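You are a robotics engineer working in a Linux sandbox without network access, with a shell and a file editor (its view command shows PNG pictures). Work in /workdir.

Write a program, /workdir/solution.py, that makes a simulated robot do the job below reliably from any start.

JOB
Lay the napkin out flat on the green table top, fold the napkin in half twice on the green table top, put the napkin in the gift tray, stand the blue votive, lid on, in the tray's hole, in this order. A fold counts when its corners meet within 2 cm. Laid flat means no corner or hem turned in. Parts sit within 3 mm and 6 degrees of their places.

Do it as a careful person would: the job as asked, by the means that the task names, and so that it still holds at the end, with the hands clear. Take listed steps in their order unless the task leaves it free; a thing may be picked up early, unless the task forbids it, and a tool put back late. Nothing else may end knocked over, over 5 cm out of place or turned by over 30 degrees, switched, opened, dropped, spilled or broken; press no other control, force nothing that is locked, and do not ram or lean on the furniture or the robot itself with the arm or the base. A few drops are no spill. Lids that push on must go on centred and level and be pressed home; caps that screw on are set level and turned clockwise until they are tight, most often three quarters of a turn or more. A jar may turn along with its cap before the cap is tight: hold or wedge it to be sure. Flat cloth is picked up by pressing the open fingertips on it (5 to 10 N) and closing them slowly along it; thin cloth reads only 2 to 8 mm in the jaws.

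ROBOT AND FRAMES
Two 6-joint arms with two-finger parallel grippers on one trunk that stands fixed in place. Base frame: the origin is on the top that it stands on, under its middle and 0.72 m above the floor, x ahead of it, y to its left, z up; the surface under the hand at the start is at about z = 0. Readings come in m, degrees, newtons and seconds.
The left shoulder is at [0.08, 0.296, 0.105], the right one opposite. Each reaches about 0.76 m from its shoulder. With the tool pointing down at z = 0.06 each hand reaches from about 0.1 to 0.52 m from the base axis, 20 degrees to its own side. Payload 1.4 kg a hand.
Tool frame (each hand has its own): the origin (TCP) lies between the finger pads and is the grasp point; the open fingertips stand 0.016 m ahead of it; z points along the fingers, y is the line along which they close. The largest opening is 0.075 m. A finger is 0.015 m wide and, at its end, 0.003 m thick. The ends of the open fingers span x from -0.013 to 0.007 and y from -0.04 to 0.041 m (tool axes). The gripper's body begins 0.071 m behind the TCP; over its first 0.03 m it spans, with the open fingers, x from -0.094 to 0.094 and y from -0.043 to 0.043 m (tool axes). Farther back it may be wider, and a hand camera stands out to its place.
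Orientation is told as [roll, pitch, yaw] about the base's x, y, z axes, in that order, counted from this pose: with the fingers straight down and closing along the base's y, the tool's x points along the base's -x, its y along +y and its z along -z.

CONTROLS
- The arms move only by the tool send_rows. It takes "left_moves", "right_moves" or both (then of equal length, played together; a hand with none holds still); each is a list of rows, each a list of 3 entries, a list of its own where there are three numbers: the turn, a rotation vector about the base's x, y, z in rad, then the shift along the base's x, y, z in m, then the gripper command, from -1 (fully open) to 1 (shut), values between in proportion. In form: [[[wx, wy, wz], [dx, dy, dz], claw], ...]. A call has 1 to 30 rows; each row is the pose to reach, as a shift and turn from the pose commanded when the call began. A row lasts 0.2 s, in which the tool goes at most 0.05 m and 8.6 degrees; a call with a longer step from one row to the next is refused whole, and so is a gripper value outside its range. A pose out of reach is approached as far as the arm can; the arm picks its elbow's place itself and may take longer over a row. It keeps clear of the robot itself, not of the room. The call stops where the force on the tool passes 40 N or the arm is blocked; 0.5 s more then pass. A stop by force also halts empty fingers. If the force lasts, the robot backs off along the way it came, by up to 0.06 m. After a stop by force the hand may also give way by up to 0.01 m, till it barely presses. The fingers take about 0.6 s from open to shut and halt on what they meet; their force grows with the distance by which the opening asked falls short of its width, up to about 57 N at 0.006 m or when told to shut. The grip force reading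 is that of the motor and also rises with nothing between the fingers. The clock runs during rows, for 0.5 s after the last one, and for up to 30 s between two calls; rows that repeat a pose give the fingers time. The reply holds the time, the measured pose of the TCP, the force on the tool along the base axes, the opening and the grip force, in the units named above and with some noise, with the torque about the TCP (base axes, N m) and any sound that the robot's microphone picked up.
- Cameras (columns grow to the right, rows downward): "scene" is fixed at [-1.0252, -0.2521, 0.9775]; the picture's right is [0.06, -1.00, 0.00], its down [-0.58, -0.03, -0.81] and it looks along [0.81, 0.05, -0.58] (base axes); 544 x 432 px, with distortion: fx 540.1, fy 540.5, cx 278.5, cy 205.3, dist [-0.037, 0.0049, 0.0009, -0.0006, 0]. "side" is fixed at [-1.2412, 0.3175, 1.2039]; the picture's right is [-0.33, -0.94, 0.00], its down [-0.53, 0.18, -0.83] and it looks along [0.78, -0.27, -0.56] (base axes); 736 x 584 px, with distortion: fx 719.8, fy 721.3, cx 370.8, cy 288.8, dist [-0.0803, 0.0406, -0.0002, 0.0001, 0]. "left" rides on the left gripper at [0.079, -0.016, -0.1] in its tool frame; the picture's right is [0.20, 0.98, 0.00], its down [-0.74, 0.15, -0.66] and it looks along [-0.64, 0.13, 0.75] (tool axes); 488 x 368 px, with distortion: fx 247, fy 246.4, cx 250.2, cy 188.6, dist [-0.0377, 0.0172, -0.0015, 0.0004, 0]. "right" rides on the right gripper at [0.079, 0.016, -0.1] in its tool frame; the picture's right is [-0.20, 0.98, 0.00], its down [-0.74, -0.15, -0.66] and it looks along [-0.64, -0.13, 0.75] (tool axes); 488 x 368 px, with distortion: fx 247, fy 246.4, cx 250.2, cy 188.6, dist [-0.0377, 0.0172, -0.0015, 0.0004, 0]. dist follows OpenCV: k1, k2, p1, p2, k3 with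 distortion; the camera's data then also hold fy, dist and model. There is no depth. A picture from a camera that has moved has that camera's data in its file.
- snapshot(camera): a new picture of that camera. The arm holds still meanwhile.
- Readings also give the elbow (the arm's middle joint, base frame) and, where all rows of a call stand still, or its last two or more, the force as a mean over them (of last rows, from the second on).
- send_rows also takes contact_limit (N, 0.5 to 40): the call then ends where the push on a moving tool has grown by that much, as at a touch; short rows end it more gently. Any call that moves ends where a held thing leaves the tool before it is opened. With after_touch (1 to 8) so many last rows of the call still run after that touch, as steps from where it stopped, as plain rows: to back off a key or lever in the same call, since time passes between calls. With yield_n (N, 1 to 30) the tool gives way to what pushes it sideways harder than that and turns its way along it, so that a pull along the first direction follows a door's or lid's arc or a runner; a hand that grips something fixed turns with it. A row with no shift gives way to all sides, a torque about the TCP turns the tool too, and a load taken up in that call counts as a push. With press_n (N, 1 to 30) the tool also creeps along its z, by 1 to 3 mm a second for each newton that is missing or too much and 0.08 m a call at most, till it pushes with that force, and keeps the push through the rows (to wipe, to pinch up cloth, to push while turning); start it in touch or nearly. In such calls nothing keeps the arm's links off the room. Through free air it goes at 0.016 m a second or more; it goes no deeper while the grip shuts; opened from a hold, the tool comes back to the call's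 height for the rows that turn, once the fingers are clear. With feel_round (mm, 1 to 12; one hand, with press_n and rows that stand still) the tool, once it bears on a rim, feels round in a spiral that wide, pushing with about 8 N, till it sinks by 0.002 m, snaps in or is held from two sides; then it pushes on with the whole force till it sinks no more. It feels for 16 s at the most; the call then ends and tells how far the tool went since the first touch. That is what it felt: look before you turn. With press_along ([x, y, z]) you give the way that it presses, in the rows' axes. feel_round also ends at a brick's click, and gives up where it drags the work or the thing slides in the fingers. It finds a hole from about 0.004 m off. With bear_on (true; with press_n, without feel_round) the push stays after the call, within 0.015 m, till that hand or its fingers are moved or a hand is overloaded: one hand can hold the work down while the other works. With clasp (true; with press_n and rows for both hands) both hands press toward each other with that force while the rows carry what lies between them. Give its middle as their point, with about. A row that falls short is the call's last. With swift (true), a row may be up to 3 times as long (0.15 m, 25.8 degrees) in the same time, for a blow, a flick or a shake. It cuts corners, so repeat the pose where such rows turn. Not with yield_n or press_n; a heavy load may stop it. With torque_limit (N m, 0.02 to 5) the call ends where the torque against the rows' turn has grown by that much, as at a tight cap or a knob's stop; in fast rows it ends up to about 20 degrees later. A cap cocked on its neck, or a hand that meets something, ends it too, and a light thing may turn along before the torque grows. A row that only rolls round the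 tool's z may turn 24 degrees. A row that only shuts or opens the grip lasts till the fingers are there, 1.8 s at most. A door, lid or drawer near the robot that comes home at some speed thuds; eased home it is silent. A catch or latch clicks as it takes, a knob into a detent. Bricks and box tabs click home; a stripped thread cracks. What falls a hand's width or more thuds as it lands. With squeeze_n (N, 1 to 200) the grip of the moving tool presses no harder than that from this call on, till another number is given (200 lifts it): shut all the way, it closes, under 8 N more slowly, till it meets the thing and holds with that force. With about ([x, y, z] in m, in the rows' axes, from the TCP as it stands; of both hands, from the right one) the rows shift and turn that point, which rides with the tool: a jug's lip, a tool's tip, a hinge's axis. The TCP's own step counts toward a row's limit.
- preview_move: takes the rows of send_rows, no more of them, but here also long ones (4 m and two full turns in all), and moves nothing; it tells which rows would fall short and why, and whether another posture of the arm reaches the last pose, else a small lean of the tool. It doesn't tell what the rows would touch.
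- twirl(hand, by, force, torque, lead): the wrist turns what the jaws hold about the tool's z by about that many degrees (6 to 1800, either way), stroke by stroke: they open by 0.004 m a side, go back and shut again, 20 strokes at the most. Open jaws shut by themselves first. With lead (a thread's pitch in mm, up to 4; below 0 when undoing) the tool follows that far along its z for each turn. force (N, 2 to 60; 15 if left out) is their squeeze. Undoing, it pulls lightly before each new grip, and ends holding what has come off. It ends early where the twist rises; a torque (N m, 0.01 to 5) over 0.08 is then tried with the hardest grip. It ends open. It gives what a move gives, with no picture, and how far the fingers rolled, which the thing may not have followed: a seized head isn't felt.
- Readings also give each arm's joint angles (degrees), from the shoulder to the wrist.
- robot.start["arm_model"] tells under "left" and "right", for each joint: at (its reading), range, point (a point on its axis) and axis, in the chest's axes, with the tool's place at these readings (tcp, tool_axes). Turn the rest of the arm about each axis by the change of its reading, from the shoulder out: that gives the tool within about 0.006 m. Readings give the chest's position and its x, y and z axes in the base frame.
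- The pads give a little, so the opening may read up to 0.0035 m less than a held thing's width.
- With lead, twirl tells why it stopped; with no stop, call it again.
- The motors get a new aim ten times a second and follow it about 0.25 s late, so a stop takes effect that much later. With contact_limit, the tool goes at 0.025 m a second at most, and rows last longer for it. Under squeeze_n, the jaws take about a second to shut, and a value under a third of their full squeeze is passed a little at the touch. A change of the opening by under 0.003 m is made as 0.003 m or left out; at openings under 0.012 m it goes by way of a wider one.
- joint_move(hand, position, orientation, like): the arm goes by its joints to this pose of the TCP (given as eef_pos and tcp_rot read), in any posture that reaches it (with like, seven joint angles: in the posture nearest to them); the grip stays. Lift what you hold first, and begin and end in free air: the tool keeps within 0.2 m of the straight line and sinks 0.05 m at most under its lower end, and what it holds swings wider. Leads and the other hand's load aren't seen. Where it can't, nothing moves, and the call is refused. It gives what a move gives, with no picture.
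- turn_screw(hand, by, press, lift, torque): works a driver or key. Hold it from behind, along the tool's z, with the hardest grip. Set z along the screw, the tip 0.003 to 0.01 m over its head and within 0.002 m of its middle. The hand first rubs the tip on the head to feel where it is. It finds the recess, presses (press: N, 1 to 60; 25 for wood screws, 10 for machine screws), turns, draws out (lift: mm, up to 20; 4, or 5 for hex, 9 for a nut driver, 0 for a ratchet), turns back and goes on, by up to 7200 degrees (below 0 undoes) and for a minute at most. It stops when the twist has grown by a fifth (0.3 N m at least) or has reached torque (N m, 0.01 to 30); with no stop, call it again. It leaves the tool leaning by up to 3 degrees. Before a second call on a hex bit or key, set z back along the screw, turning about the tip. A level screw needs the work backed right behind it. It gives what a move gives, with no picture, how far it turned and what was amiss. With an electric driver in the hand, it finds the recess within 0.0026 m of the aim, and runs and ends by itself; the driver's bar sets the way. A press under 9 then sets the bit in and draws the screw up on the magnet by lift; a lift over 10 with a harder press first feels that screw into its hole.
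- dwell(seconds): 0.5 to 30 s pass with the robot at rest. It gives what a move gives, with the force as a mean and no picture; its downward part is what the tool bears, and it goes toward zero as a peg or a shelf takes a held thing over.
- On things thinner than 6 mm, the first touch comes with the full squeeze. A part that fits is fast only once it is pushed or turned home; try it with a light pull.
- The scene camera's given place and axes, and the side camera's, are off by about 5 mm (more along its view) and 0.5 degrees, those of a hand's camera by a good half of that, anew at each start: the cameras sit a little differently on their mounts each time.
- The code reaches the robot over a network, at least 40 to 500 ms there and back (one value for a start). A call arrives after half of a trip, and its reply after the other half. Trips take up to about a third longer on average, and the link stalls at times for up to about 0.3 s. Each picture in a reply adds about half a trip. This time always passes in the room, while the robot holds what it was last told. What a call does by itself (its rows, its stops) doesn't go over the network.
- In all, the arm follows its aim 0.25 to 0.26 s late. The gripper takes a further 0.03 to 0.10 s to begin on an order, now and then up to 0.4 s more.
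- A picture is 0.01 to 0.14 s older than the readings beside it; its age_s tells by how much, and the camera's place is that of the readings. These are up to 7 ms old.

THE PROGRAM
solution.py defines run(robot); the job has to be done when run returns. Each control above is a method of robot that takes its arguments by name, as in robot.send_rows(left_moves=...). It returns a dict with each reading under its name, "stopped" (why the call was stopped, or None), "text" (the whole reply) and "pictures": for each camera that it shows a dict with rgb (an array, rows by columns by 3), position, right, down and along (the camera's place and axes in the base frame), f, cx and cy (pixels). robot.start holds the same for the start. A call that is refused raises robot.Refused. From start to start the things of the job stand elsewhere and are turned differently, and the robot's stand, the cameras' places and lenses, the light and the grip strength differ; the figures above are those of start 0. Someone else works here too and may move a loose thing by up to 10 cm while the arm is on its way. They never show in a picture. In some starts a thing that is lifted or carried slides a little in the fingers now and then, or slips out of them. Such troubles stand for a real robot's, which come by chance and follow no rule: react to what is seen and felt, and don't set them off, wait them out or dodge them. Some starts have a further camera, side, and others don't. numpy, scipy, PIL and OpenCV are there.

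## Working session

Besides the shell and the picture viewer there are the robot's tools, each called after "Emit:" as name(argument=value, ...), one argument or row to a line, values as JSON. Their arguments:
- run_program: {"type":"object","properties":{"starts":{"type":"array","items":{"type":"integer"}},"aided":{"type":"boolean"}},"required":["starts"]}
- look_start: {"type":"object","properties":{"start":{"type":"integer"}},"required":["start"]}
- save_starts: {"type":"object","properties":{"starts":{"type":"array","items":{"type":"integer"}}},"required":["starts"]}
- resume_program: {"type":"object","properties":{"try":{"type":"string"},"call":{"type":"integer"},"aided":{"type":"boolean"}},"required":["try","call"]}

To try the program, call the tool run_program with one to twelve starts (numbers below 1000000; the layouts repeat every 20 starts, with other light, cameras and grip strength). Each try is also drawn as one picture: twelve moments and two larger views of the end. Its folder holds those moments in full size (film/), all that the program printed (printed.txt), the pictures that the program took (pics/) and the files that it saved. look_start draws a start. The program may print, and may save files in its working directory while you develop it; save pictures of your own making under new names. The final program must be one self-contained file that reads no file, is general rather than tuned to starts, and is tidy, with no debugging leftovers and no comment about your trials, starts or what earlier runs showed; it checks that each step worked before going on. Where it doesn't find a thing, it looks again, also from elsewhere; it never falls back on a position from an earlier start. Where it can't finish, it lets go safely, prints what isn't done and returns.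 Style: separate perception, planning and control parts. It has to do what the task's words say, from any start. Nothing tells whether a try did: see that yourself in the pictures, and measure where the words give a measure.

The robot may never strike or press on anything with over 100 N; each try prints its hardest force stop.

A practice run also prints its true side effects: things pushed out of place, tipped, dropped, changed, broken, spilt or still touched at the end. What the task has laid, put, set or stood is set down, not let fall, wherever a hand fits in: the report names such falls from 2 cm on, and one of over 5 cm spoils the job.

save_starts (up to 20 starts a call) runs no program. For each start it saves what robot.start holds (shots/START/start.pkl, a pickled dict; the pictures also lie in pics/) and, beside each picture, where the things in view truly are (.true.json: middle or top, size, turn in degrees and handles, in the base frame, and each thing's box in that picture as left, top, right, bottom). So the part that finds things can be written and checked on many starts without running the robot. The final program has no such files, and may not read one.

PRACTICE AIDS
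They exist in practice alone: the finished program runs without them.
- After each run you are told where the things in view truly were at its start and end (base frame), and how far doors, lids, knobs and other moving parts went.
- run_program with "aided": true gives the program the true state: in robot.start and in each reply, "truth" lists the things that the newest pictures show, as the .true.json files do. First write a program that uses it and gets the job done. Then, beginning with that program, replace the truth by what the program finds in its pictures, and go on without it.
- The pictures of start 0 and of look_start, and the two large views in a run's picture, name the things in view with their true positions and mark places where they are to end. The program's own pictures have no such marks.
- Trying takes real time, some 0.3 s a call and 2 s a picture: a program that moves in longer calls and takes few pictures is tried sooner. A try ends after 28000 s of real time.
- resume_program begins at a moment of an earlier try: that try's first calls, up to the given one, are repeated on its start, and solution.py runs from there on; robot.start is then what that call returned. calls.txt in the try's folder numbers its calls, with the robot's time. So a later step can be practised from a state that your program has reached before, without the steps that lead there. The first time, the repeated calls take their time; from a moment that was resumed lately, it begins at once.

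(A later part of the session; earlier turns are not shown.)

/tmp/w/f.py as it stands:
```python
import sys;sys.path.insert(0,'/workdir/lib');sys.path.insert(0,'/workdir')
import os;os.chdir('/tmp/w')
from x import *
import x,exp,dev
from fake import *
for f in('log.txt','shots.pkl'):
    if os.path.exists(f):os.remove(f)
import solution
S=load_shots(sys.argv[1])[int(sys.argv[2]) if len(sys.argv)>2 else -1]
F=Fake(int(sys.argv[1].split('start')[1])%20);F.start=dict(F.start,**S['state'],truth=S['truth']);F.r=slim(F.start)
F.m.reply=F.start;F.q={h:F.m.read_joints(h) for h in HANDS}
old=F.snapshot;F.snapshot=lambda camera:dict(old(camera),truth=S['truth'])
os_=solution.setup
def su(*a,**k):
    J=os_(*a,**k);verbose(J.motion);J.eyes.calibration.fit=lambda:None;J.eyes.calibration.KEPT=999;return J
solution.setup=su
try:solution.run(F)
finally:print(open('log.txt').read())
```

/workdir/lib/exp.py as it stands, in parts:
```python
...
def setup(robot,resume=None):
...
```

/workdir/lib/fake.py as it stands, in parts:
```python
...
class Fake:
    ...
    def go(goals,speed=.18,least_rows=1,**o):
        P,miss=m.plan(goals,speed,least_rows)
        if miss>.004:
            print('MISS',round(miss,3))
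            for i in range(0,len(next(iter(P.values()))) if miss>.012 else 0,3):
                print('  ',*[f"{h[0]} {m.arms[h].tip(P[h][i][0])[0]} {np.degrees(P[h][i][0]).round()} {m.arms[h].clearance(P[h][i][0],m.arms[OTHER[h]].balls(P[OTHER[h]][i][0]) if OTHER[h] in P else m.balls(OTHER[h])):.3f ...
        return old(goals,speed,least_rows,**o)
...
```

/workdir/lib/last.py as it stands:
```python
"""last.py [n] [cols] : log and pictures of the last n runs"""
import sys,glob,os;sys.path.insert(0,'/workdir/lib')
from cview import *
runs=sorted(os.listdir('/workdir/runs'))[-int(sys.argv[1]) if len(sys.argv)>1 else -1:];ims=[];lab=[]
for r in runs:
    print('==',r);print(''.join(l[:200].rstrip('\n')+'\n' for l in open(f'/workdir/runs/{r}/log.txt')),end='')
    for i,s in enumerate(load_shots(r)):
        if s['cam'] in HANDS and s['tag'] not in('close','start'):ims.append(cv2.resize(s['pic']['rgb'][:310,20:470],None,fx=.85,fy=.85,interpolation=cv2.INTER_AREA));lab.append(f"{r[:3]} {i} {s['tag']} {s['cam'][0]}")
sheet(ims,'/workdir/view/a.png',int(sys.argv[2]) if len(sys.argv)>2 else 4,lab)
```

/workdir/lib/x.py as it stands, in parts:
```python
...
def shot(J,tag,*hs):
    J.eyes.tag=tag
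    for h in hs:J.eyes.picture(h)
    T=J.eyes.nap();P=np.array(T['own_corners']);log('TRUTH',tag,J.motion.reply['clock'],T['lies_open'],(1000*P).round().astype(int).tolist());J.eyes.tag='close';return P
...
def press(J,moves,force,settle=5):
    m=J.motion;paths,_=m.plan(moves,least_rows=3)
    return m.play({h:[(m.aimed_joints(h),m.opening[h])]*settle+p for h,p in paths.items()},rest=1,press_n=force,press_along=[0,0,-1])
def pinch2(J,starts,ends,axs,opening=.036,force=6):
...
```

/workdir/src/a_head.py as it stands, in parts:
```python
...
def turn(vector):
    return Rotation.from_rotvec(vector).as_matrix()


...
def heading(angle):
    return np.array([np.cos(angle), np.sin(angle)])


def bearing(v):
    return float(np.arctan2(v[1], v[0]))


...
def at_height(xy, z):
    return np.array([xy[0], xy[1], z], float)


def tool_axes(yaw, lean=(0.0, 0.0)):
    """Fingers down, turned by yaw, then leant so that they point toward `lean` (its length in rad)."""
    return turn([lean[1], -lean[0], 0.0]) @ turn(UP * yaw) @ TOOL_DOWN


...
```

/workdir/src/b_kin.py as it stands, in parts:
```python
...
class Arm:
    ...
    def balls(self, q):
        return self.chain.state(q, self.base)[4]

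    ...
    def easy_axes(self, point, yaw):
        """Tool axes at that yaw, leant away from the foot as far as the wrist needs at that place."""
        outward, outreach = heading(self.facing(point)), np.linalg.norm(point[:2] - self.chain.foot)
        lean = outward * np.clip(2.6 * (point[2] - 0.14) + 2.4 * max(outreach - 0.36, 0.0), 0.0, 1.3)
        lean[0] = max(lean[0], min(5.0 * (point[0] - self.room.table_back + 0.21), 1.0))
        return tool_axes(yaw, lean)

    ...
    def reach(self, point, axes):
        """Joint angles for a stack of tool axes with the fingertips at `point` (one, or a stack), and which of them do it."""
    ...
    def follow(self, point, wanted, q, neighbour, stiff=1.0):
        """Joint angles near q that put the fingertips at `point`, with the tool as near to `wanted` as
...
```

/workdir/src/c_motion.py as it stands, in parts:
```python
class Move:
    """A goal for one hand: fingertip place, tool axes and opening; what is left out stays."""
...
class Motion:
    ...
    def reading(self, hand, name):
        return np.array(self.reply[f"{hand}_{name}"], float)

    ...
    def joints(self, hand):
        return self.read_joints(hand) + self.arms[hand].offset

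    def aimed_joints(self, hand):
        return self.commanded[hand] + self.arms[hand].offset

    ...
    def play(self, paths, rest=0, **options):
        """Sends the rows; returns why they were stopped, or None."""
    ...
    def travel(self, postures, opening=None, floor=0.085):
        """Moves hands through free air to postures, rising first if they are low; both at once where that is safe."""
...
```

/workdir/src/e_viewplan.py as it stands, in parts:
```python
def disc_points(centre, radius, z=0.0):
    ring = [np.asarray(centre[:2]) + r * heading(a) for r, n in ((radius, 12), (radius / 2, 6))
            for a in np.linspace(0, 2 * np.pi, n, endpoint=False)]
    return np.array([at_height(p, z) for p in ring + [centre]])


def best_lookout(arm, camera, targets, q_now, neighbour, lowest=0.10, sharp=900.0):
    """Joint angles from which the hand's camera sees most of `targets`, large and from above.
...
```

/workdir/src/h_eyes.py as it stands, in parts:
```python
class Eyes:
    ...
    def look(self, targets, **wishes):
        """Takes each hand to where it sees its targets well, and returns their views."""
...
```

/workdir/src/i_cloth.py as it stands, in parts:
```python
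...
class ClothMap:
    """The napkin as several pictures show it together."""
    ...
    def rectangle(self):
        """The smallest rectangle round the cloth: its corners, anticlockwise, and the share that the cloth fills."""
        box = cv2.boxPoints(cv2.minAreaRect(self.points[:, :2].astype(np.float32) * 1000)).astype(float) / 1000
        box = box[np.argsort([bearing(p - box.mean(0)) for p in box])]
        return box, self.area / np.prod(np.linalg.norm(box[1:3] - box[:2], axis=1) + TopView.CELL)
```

Emit:
resume_program(
  try="024_start4",
  call=144,
  aided=true,
)

```text
start 4: the program ran to its end; ended at 365 s after 8 calls; force stops 0; side effects: gt napkin is still touched; picture: runs/025_start4/film.png
truly, at the start (base frame, m): napkin middle [0.128, -0.039, 0.018], its own corners [[0.075, 0.053, 0.001], [0.171, 0.023, 0.004], [0.099, -0.104, 0.029], [0.119, 0.004, 0.044]], 22% lying open; green table top top [0.199, -0.32, 0.0], turned 90.0 degrees; gift tray top [0.21, -0.707, 0.005], turned 90.0 degrees; votive candle middle [0.012, -0.444, 0.027], turned 179.0 degrees; votive lid middle [0.015, -0.761, 0.015], turned 158.0 degrees; gift tray middle [0.21, -0.67, 0.014], turned -90.0 degrees; door lever middle [0.472, 0.561, 0.301], turned to -0.0 degrees (shut 0.0, open 40.0)
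truly, at the end (base frame, m): napkin middle [0.254, -0.002, 0.046], its own corners [[0.322, -0.091, 0.003], [0.329, 0.065, 0.001], [0.329, 0.071, 0.001], [0.333, -0.079, 0.003]], 25% lying open; gift tray top [0.21, -0.707, 0.005], turned 90.0 degrees; votive candle middle [0.012, -0.444, 0.027], turned 179.0 degrees; votive lid middle [0.015, -0.761, 0.015], turned 158.0 degrees; door lever middle [0.472, 0.561, 0.301], turned to -0.0 degrees (shut 0.0, open 40.0)
truly, parts that move: door lever turns from 0 (shut) to 40 (open) degrees: -0 at the start, -0 to -0 on the way, -0 at the end
```

```bash
cd /workdir && cat runs/025_start4/log.txt | cut -c1-300
```

```text
clock: 341.0
left_eef_pos: [0.2027, 0.4129, 0.1743]
left_tcp_rot: [-0.1, -1.8, 41.8]
left_force: [0.4, 0.0, 0.1]
left_wrist_torque: [0.02, -0.02, -0.04]
left_opening: 0.0746
left_gripper_force: 0.1
left_joint angles: [-39.0, -10.6, 0.0, 102.6, 86.2, 90.0, 2.8]
left_elbow: [0.0381, 0.282, 0.3651]
right_eef_pos: [0.2452, 0.0003, 0.0194]
right_tcp_rot: [-0.7, 1.1, -0.2]
right_force: [0.5, 1.9, 8.4]
right_wrist_torque: [-0.04, -0.08, -0.02]
right_opening: 0.0086
right_gripper_force: 14.5
right_joint angles: [52.4, 27.8, 0.0, 94.4, 59.0, 89.5, 52.6]
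right_elbow: [0.1473, -0.1871, 0.3389]
right joints allow a turn about the tool's z of: [60.0, -180.0]
chest position: [-0.0, 0.0, 0.105]
chest axes: [[1.0, 0.0, 0.0001], [0.0, 1.0, 0.0], [-0.0001, 0.0, 1.0]]
shut 343.0 0.0086 14.0 [-0.3, 0.9, 8.0] None clock: 343.0
.9 then 1 345.6 0.0024 54.2 [0.8, 1.3, 2.3] None clock: 345.6
squeeze 50 347.4 0.0024 54.0 [0.3, 1.7, 2.8] None clock: 347.4
squeeze 200 349.2 0.0024 53.4 [0.4, 0.5, 2.4] None clock: 349.2
.7 then 1 360.7 0.003 10.9 [-0.8, 1.1, 1.6] None clock: 360.7
TRUTH shut 360.7 0.42 [[310, -146, 4], [320, 128, 1], [317, 132, 1], [320, -135, 4]]
 right 363.9 aim [0.244 0.001 0.1  ] tip [0.249 0.002 0.095] F [-0.8, -0.8, -0.9] open 0.003 10.7 
TRUTH up 363.9 0.25 [[322, -91, 3], [329, 65, 1], [329, 71, 1], [333, -79, 3]]
```

```bash
cd /workdir
cat >> lib/x.py <<'E'
def tighten(J,hs):
    m=J.motion
    for _ in range(3):
        weak=[h for h in hs if m.reading(h,'gripper_force')<35]
        if not weak:break
        m.play({h:[(m.aimed_joints(h),o) for o in(.00375,0,0)] for h in weak})
        for h in weak:say(m,h,'tightened')
def box_of(J,v,c):
    M=ClothMap(c,.25,J.eyes.open_table);M.add(v);b,f=M.rectangle();log('box',(1000*b).round().tolist(),round(f,2),(1000*np.linalg.norm(b-np.roll(b,1,0),axis=1)).round());return b
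E
cat > solution.py <<'E'
import sys; sys.path.insert(0,'/workdir/lib')
from x import *
def run(robot):
    J=setup(robot,'013_start4');m,e,H=J.motion,J.eyes,J.hands;e.tag='close';h=Rr
    tighten(J,[h]);c=np.array([.246,.0])
    mv=lambda y,z,ax=None,x=c[0]:Move([x,y,z],m.arms[Rr].easy_axes(np.array([x,y,z]),0) if ax is None else ax)
    m.go({Rr:[mv(c[1]+.01,.15),mv(.06,.15)]},speed=.12,rest=2);shot(J,'top',Rr)
    m.go({Rr:[mv(.03,.12,tool_axes(0,[0,.4])),mv(-.10,.027,tool_axes(0,[0,.6])),mv(-.125,.014,tool_axes(0,[0,.6]))]},speed=.15);shot(J,'end',Rr)
    m.go({Rr:Move(m.aim(Rr)[0]-[0,.012,0],opening=.03)},least_rows=4)
    m.go({Rr:Move(m.aim(Rr)[0]+[0,-.03,.06])})
    e.tag='fold2';v=e.look({Rr:disc_points([c[0],-.07],.11)})[0];shot(J,'fold2');b=box_of(J,v,[.24,-.07])
    s=b[np.argsort(b[:,1])[:2]];s=s[np.argsort(s[:,0])];yaw=bearing(s[1]-s[0]);inw=heading(yaw+np.pi/2);a=s.mean(0)+inw*(.011+.02)
    pinch2(J,{h:a},{h:a+inw*.02},{h:tool_axes(yaw)},opening=.04);tighten(J,[h]);shot(J,'pinched',h)
    p=m.aim(h)[0];ez=lambda x,y,z,yw:Move([x,y,z],m.arms[h].easy_axes(np.array([x,y,z]),yw))
    m.go({h:[ez(*(p[:2]+inw*.02),.06,yaw),ez(*(p[:2]+inw*.06),.17,yaw)]},speed=.12);shot(J,'up',h)
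    m.go({h:[ez(.28,-.3,.18,0),ez(.23,-.5,.18,0),ez(.21,-.63,.17,0)]},speed=.18,rest=2);shot(J,'over',h)
    m.go({h:[ez(.21,-.63,.125,0),ez(.21,-.66,.095,0),Move([.21,-.72,.03],tool_axes(0)),Move([.21,-.737,.013])]},speed=.12);shot(J,'laid',h)
    press(J,{h:[Move(m.aim(h)[0]+np.array([0,-.022*s,0]),opening=.044*s) for s in(.4,.7,1)]},3);say(m,h,'released')
    m.go({h:Move(m.aim(h)[0]+UP*.08)})
    e.tag='tray';e.look({h:disc_points([.21,-.68],.14)});shot(J,'tray')
E
python /tmp/w/f.py 025_start4 2>&1 | cut -c1-170 | head -24; tail -1 runs/025_start4/calls.txt
```

```text
tightened right 365.2 aim [0.249 0.002 0.095] tip [0.249 0.002 0.095] F [-0.8, -0.8, -0.9] open 0.0015 10.7 
tightened right 366.5 aim [0.249 0.002 0.095] tip [0.249 0.002 0.095] F [-0.8, -0.8, -0.9] open 0.0015 10.7 
tightened right 367.8 aim [0.249 0.002 0.095] tip [0.249 0.002 0.095] F [-0.8, -0.8, -0.9] open 0.0015 10.7 
TRUTH top 370.1 0.25 [[322, -91, 3], [329, 65, 1], [329, 71, 1], [333, -79, 3]]
TRUTH end 372.8 0.25 [[322, -91, 3], [329, 65, 1], [329, 71, 1], [333, -79, 3]]
TRUTH fold2 381.9 0.25 [[322, -91, 3], [329, 65, 1], [329, 71, 1], [333, -79, 3]]
box [[47.0, -148.0], [346.0, -148.0], [346.0, 155.0], [47.0, 155.0]] 0.75 [303. 299. 303. 299.]
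down right 389.1 aim [ 0.197 -0.117  0.006] tip [ 0.197 -0.117  0.006] F [-0.8, -0.8, -0.9] open 0.04 10.7 
pinched right 392.2 aim [ 0.197 -0.097  0.006] tip [ 0.197 -0.097  0.006] F [-0.8, -0.8, -0.9] open 0.0015 10.7 
tightened right 393.5 aim [ 0.197 -0.097  0.006] tip [ 0.197 -0.097  0.006] F [-0.8, -0.8, -0.9] open 0.0015 10.7 
tightened right 394.8 aim [ 0.197 -0.097  0.006] tip [ 0.197 -0.097  0.006] F [-0.8, -0.8, -0.9] open 0.0015 10.7 
tightened right 396.1 aim [ 0.197 -0.097  0.006] tip [ 0.197 -0.097  0.006] F [-0.8, -0.8, -0.9] open 0.0015 10.7 
TRUTH pinched 396.1 0.25 [[322, -91, 3], [329, 65, 1], [329, 71, 1], [333, -79, 3]]
TRUTH up 398.4 0.25 [[322, -91, 3], [329, 65, 1], [329, 71, 1], [333, -79, 3]]
TRUTH over 403.1 0.25 [[322, -91, 3], [329, 65, 1], [329, 71, 1], [333, -79, 3]]
TRUTH laid 405.8 0.25 [[322, -91, 3], [329, 65, 1], [329, 71, 1], [333, -79, 3]]
released right 409.5 aim [ 0.21  -0.759  0.013] tip [ 0.21  -0.759  0.013] F [-0.8, -0.8, -0.9] open 0.044 10.7 
TRUTH tray 413.7 0.25 [[322, -91, 3], [329, 65, 1], [329, 71, 1], [333, -79, 3]]

152 364.4 s snapshot
```

Emit:
resume_program(
  try="025_start4",
  call=152,
  aided=true,
)

```text
start 4: the program ran to its end; ended at 421 s after 24 calls; force stops 0; side effects: none; picture: runs/026_start4/film.png
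truly, at the start (base frame, m): napkin middle [0.128, -0.039, 0.018], its own corners [[0.075, 0.053, 0.001], [0.171, 0.023, 0.004], [0.099, -0.104, 0.029], [0.119, 0.004, 0.044]], 22% lying open; green table top top [0.199, -0.32, 0.0], turned 90.0 degrees; gift tray top [0.21, -0.707, 0.005], turned 90.0 degrees; votive candle middle [0.012, -0.444, 0.027], turned 179.0 degrees; votive lid middle [0.015, -0.761, 0.015], turned 158.0 degrees; gift tray middle [0.21, -0.67, 0.014], turned -90.0 degrees; door lever middle [0.472, 0.561, 0.301], turned to -0.0 degrees (shut 0.0, open 40.0)
truly, at the end (base frame, m): napkin middle [0.206, -0.68, 0.014], its own corners [[0.277, -0.634, 0.009], [0.274, -0.612, 0.017], [0.281, -0.613, 0.012], [0.284, -0.652, 0.006]], 21% lying open; gift tray top [0.21, -0.707, 0.005], turned 90.0 degrees; votive candle middle [0.012, -0.444, 0.027], turned 179.0 degrees; votive lid middle [0.015, -0.761, 0.015], turned 158.0 degrees; gift tray middle [0.21, -0.67, 0.014], turned -90.0 degrees; door lever middle [0.472, 0.561, 0.301], turned to -0.0 degrees (shut 0.0, open 40.0)
truly, parts that move: door lever turns from 0 (shut) to 40 (open) degrees: -0 at the start, -0 to -0 on the way, -0 at the end
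```

```bash
cd /workdir && python lib/last.py 1 4
```

```text
== 026_start4
tightened right 366.5 aim [0.249 0.003 0.095] tip [0.249 0.002 0.095] F [-0.1, -0.3, 0.6] open 0.0024 54.2 
TRUTH top 369.1 0.07 [[319, 32, 3], [315, 87, 23], [319, 87, 22], [328, 20, 20]]
TRUTH end 372.9 0.24 [[320, 16, 1], [322, -4, 7], [322, 1, 8], [329, -17, 1]]
TRUTH fold2 383.2 0.26 [[320, 16, 1], [322, -4, 6], [323, 0, 7], [329, -17, 1]]
box [[166.0, -164.0], [330.0, -163.0], [329.0, 12.0], [165.0, 11.0]] 0.89 [175. 164. 175. 164.]
down right 391.5 aim [ 0.248 -0.133  0.006] tip [ 0.248 -0.134  0.006] F [-0.8, 0.6, 1.3] open 0.039 0.1 
pinched right 394.9 aim [ 0.244 -0.12   0.003] tip [ 0.244 -0.12   0.003] F [0.8, -3.0, 9.2] open 0.0086 27.4 
tightened right 397.0 aim [ 0.244 -0.12   0.003] tip [ 0.244 -0.122  0.004] F [-0.3, -0.7, 4.1] open 0.0064 53.7 
TRUTH pinched 397.0 0.24 [[318, 15, 1], [321, -8, 5], [321, -5, 6], [329, -18, 1]]
TRUTH up 400.3 0.09 [[318, -55, 28], [316, -31, 53], [317, -31, 54], [307, -99, 8]]
TRUTH over 406.0 0.09 [[283, -614, 28], [273, -591, 51], [276, -589, 52], [283, -646, 8]]
TRUTH laid 409.7 0.21 [[277, -631, 9], [273, -609, 17], [280, -611, 12], [283, -649, 6]]
released right 414.6 aim [ 0.21  -0.746  0.01 ] tip [ 0.21  -0.746  0.01 ] F [-1.7, 4.5, 3.3] open 0.0444 0.4 
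TRUTH tray 419.7 0.21 [[277, -634, 9], [274, -612, 17], [281, -613, 12], [284, -652, 6]]
```

View /workdir/view/a.png

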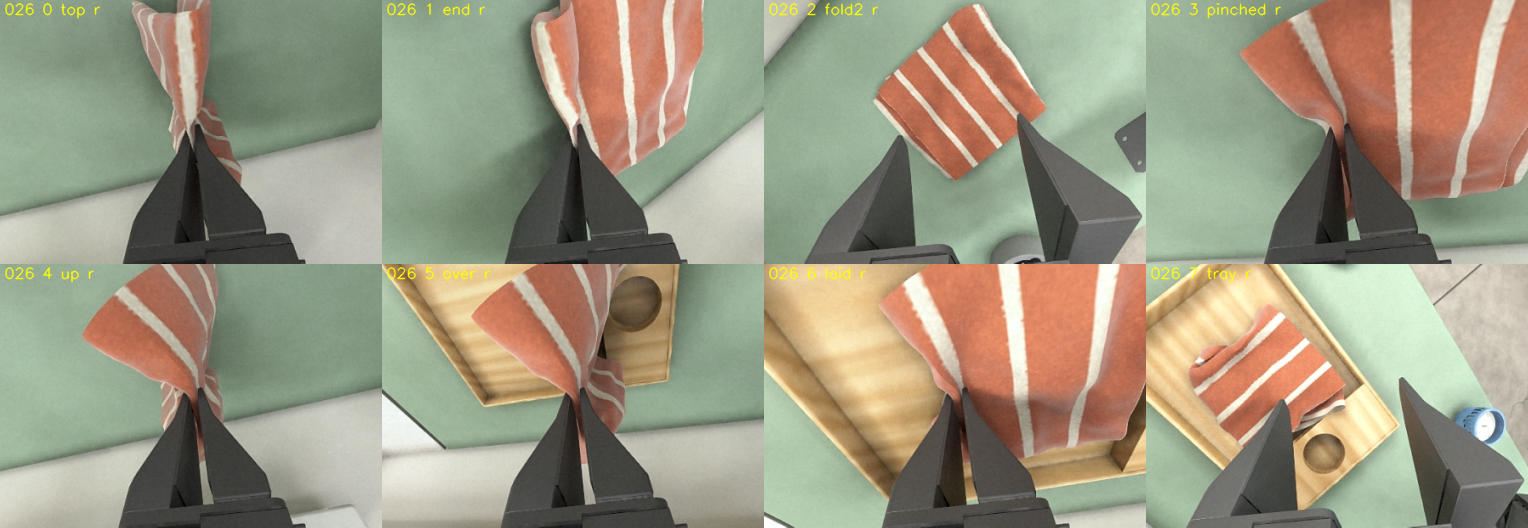

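```bash
cd /workdir
cat > solution.py <<'E'
import sys; sys.path.insert(0,'/workdir/lib')
from x import *
def run(robot):
    J=setup(robot,'013_start4');m,e,H=J.motion,J.eyes,J.hands;e.tag='close';h=Rr
    tighten(J,[h]);c=np.array([.246,.0])
    mv=lambda y,z,l:Move([c[0],y,z],tool_axes(0,[.1 if z>.1 else 0,l]))
    m.go({h:[mv(0,.19,.3),mv(.04,.18,.75)]},speed=.12,rest=2);shot(J,'top',h)
    e.tag='side'
    p=np.array([.15,.17,.07]);ax=turn([0,0,R(-60)])@tool_axes(0,[.9,0])
    q=best_lookout(m.arms[L],e.cameras[L],disc_points([.28,.0],.05,.02),m.joints(L),m.balls(Rr),lowest=.03);m.travel({L:q},floor=.03);shot(J,'hang',L)
    for y,z in((.02,.155),(.0,.14),(-.02,.125),(-.04,.11),(-.07,.085),(-.11,.05),(-.145,.02),(-.175,.012)):
        m.go({h:mv(y,z,.75)},speed=.12);log(m.tip(h)[0],m.tip(h)[1][:,2]);shot(J,f'{z}',L)
    m.go({Rr:Move(m.aim(Rr)[0]-[0,.012,0],opening=.03)},least_rows=4)
    m.go({Rr:Move(m.aim(Rr)[0]+[0,-.03,.06])});shot(J,'free',L,Rr)
E
python /tmp/w/f.py 025_start4 2>&1 | cut -c1-170 | grep -v TRUTH| head -24
```

```text
tightened right 365.2 aim [0.249 0.002 0.095] tip [0.249 0.002 0.095] F [-0.8, -0.8, -0.9] open 0.0015 10.7 
tightened right 366.5 aim [0.249 0.002 0.095] tip [0.249 0.002 0.095] F [-0.8, -0.8, -0.9] open 0.0015 10.7 
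tightened right 367.8 aim [0.249 0.002 0.095] tip [0.249 0.002 0.095] F [-0.8, -0.8, -0.9] open 0.0015 10.7 
[0.246 0.02  0.155] [ 0.091  0.68  -0.727]
[ 0.246 -0.     0.14 ] [ 0.091  0.68  -0.727]
[ 0.246 -0.02   0.125] [ 0.091  0.68  -0.727]
[ 0.246 -0.04   0.11 ] [ 0.091  0.68  -0.727]
[ 0.246 -0.07   0.085] [ 0.03   0.681 -0.732]
[ 0.246 -0.11   0.05 ] [ 0.055  0.679 -0.732]
[ 0.246 -0.145  0.02 ] [ 0.073  0.678 -0.732]
[ 0.246 -0.175  0.012] [ 0.08   0.607 -0.791]
```

Emit:
resume_program(
  try="025_start4",
  call=152,
  aided=true,
)

```text
start 4: the program ran to its end; ended at 402 s after 26 calls; force stops 0; side effects: none; picture: runs/027_start4/film.png
truly, at the start (base frame, m): napkin middle [0.128, -0.039, 0.018], its own corners [[0.075, 0.053, 0.001], [0.171, 0.023, 0.004], [0.099, -0.104, 0.029], [0.119, 0.004, 0.044]], 22% lying open; green table top top [0.199, -0.32, 0.0], turned 90.0 degrees; gift tray top [0.21, -0.707, 0.005], turned 90.0 degrees; votive candle middle [0.012, -0.444, 0.027], turned 179.0 degrees; votive lid middle [0.015, -0.761, 0.015], turned 158.0 degrees; gift tray middle [0.21, -0.67, 0.014], turned -90.0 degrees; door lever middle [0.472, 0.561, 0.301], turned to -0.0 degrees (shut 0.0, open 40.0)
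truly, at the end (base frame, m): napkin middle [0.253, -0.122, 0.006], its own corners [[0.283, -0.052, 0.004], [0.325, -0.054, 0.007], [0.326, -0.052, 0.008], [0.273, -0.1, 0.001]], 26% lying open; green table top top [0.199, -0.32, 0.0], turned 90.0 degrees; gift tray top [0.21, -0.707, 0.005], turned 90.0 degrees; votive candle middle [0.012, -0.444, 0.027], turned 179.0 degrees; votive lid middle [0.015, -0.761, 0.015], turned 158.0 degrees; gift tray middle [0.21, -0.67, 0.014], turned -90.0 degrees
truly, parts that move: door lever turns from 0 (shut) to 40 (open) degrees: -0 at the start, -0 to -0 on the way, -0 at the end
```

```bash
cd /workdir && python lib/last.py 1 4
```

```text
== 027_start4
tightened right 366.3 aim [0.249 0.003 0.095] tip [0.249 0.002 0.095] F [2.0, 1.2, 0.3] open 0.0024 54.0 
TRUTH top 369.3 0.08 [[278, 21, 21], [307, 36, 46], [308, 36, 46], [277, -1, 34]]
TRUTH hang 378.9 0.08 [[277, 26, 21], [307, 40, 46], [308, 41, 46], [276, 3, 33]]
[0.247 0.019 0.154] [ 0.096  0.67  -0.736]
TRUTH 0.155 381.1 0.08 [[276, 3, 1], [306, 21, 22], [307, 22, 22], [272, -16, 9]]
[ 0.247 -0.002  0.14 ] [ 0.097  0.671 -0.735]
TRUTH 0.14 383.4 0.1 [[275, 1, 1], [314, 21, 12], [315, 21, 11], [275, -21, 1]]
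[ 0.246 -0.022  0.124] [ 0.097  0.671 -0.735]
TRUTH 0.125 385.5 0.12 [[274, 1, 1], [317, 19, 3], [318, 19, 2], [272, -22, 1]]
[ 0.247 -0.042  0.11 ] [ 0.099  0.672 -0.734]
TRUTH 0.11 387.7 0.15 [[271, 0, 1], [322, 20, 1], [324, 22, 1], [264, -23, 3]]
[ 0.247 -0.071  0.087] [ 0.038  0.674 -0.738]
TRUTH 0.085 389.9 0.18 [[272, -2, 1], [322, 21, 1], [324, 24, 1], [260, -26, 4]]
[ 0.246 -0.113  0.05 ] [ 0.056  0.672 -0.739]
TRUTH 0.05 392.3 0.22 [[275, -19, 2], [321, 2, 1], [322, 4, 1], [265, -50, 4]]
[ 0.247 -0.147  0.021] [ 0.077  0.669 -0.739]
TRUTH 0.02 394.4 0.24 [[280, -28, 5], [323, -25, 6], [324, -22, 7], [271, -74, 1]]
[ 0.247 -0.176  0.013] [ 0.081  0.602 -0.794]
TRUTH 0.012 396.6 0.24 [[283, -52, 4], [324, -54, 7], [325, -52, 8], [273, -100, 1]]
TRUTH free 400.6 0.26 [[283, -52, 4], [325, -54, 7], [326, -52, 8], [273, -100, 1]]
```

View /workdir/view/a.png

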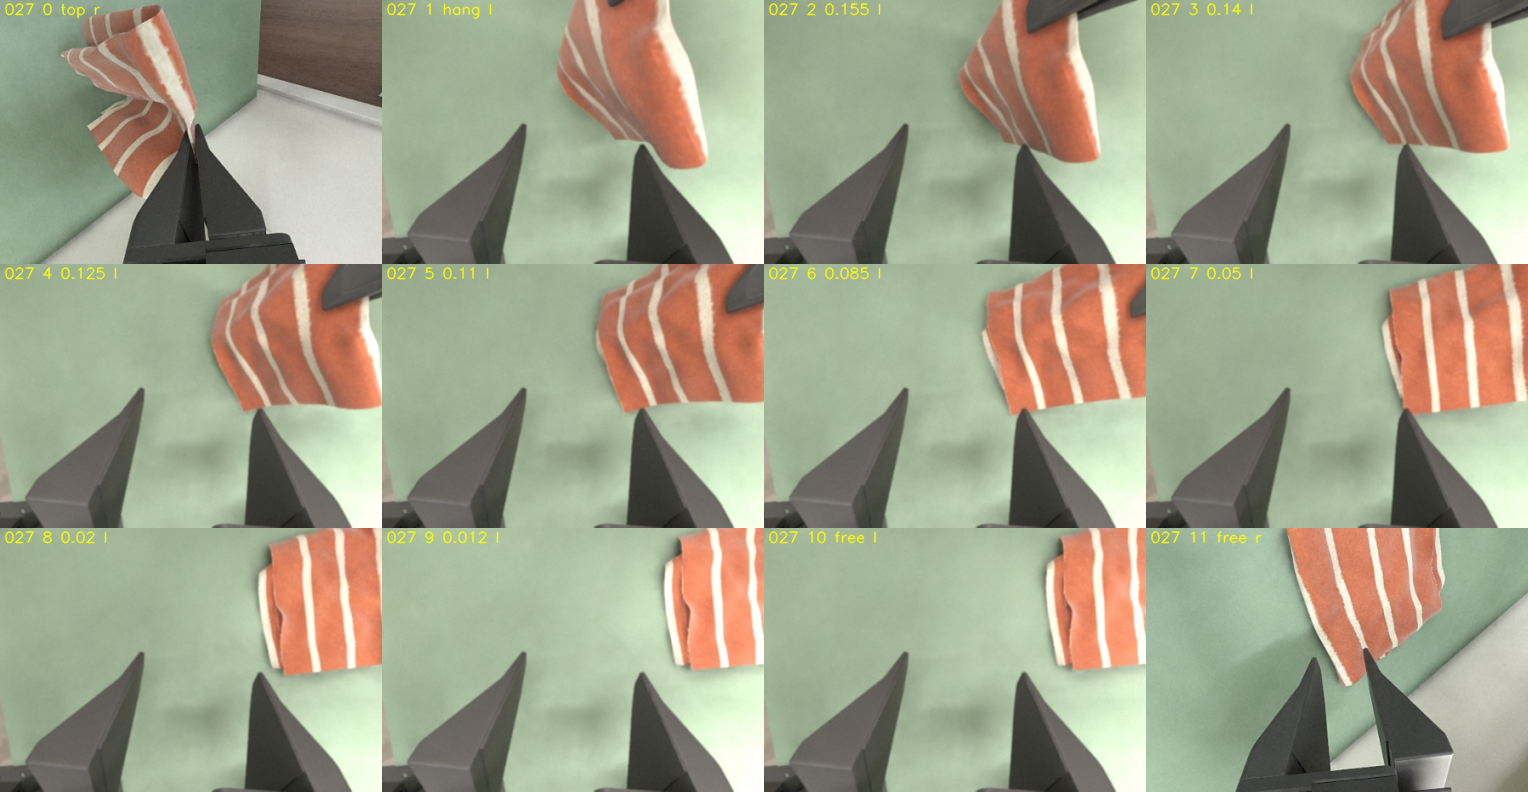

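```bash
cd /workdir
cat > solution.py <<'E'
import sys; sys.path.insert(0,'/workdir/lib')
from x import *
def run(robot):
    J=setup(robot,'013_start4');m,e,H=J.motion,J.eyes,J.hands;e.tag='close'
    edge={L:.157,Rr:-.156};depth={L:.022,Rr:.014};op=.04
    def both(f):return {h:f(h,SIGN[h]) for h in HANDS}
    a=both(lambda h,s:np.array([.27,edge[h]-s*depth[h]+s*op/2]));b=both(lambda h,s:a[h]-[0,s*op/2])
    pinch2(J,a,b,both(lambda h,s:tool_axes(0)),opening=op);tighten(J,HANDS);shot(J,'T1',L,Rr)
    m.go(both(lambda h,s:Move(m.aim(h)[0]+[0,-s*.01,.04])),speed=.1);shot(J,'T1 up',L,Rr)
    m.go(both(lambda h,s:Move(at_height(b[h],.008))),speed=.1)
    press(J,both(lambda h,s:[Move(m.aim(h)[0]+[0,s*.02*k,0],opening=.04*k) for k in(.5,1)]),3)
    m.go(both(lambda h,s:Move(m.aim(h)[0]+UP*.06)));P=shot(J,'T1 free',L,Rr)
    edge={L:max(P[1,1],P[2,1]),Rr:min(P[0,1],P[3,1])};tilt={L:R(40),Rr:R(55)};op=.03
    ax=both(lambda h,s:tool_axes(0,[0,-s*tilt[h]]))
    def low(h,s,y,z,o):return np.array([.265,y,z])-ax[h][:,1]*s*(o/2+.003)
    qs=both(lambda h,s:m.arms[h].follow(low(h,s,edge[h]+s*.012,.05,op),ax[h],m.arms[h].reach(low(h,s,edge[h],.03,op),ax[h][None])[0][0],None)[0]);m.travel(qs,op,floor=.03)
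    m.go(both(lambda h,s:Move(low(h,s,edge[h]+s*.012,.002,op),ax[h])),speed=.08)
    for h in HANDS:say(m,h);log(m.tip(h)[1][:,2])
    press(J,both(lambda h,s:[Move(m.aim(h)[0]+[0,-s*.04,0])]),2);shot(J,'slid',L,Rr)
    m.go(both(lambda h,s:Move(m.aim(h)[0]+ax[h][:,1]*s*op/2,opening=0)),least_rows=4,rest=2);tighten(J,HANDS);shot(J,'T2',L,Rr)
    m.go(both(lambda h,s:Move(m.aim(h)[0]+[0,-s*.01,.04])),speed=.1);shot(J,'T2 up',L,Rr)
    for h in HANDS:say(m,h)
E
python /tmp/w/f.py 023_start4 4 2>&1 | cut -c1-170 | grep -v -e TRUTH -e tight| head -24
```

```text
down left 315.6 aim [0.27  0.155 0.006] tip [0.27  0.155 0.006] F [-0.7, 2.2, 0.5] open 0.04 0.0 
down right 315.6 aim [ 0.27  -0.162  0.006] tip [ 0.27  -0.162  0.006] F [0.1, -0.7, -0.3] open 0.04 0.0 
pinched left 318.7 aim [0.27  0.135 0.006] tip [0.27  0.135 0.006] F [-0.7, 2.2, 0.5] open 0.0015 0.0 
pinched right 318.7 aim [ 0.27  -0.142  0.006] tip [ 0.27  -0.142  0.006] F [0.1, -0.7, -0.3] open 0.0015 0.0 
 left 333.2 aim [0.265 0.155 0.014] tip [0.265 0.155 0.014] F [-0.7, 2.2, 0.5] open 0.03 0.0 
[ 0.168 -0.63  -0.758]
 right 333.2 aim [ 0.265 -0.169  0.017] tip [ 0.265 -0.169  0.017] F [0.1, -0.7, -0.3] open 0.03 0.0 
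[ 0.177  0.739 -0.65 ]
 left 342.8 aim [0.265 0.117 0.044] tip [0.265 0.117 0.044] F [-0.7, 2.2, 0.5] open 0.0015 0.0 
 right 342.8 aim [ 0.265 -0.127  0.045] tip [ 0.265 -0.127  0.045] F [0.1, -0.7, -0.3] open 0.0015 0.0 
```

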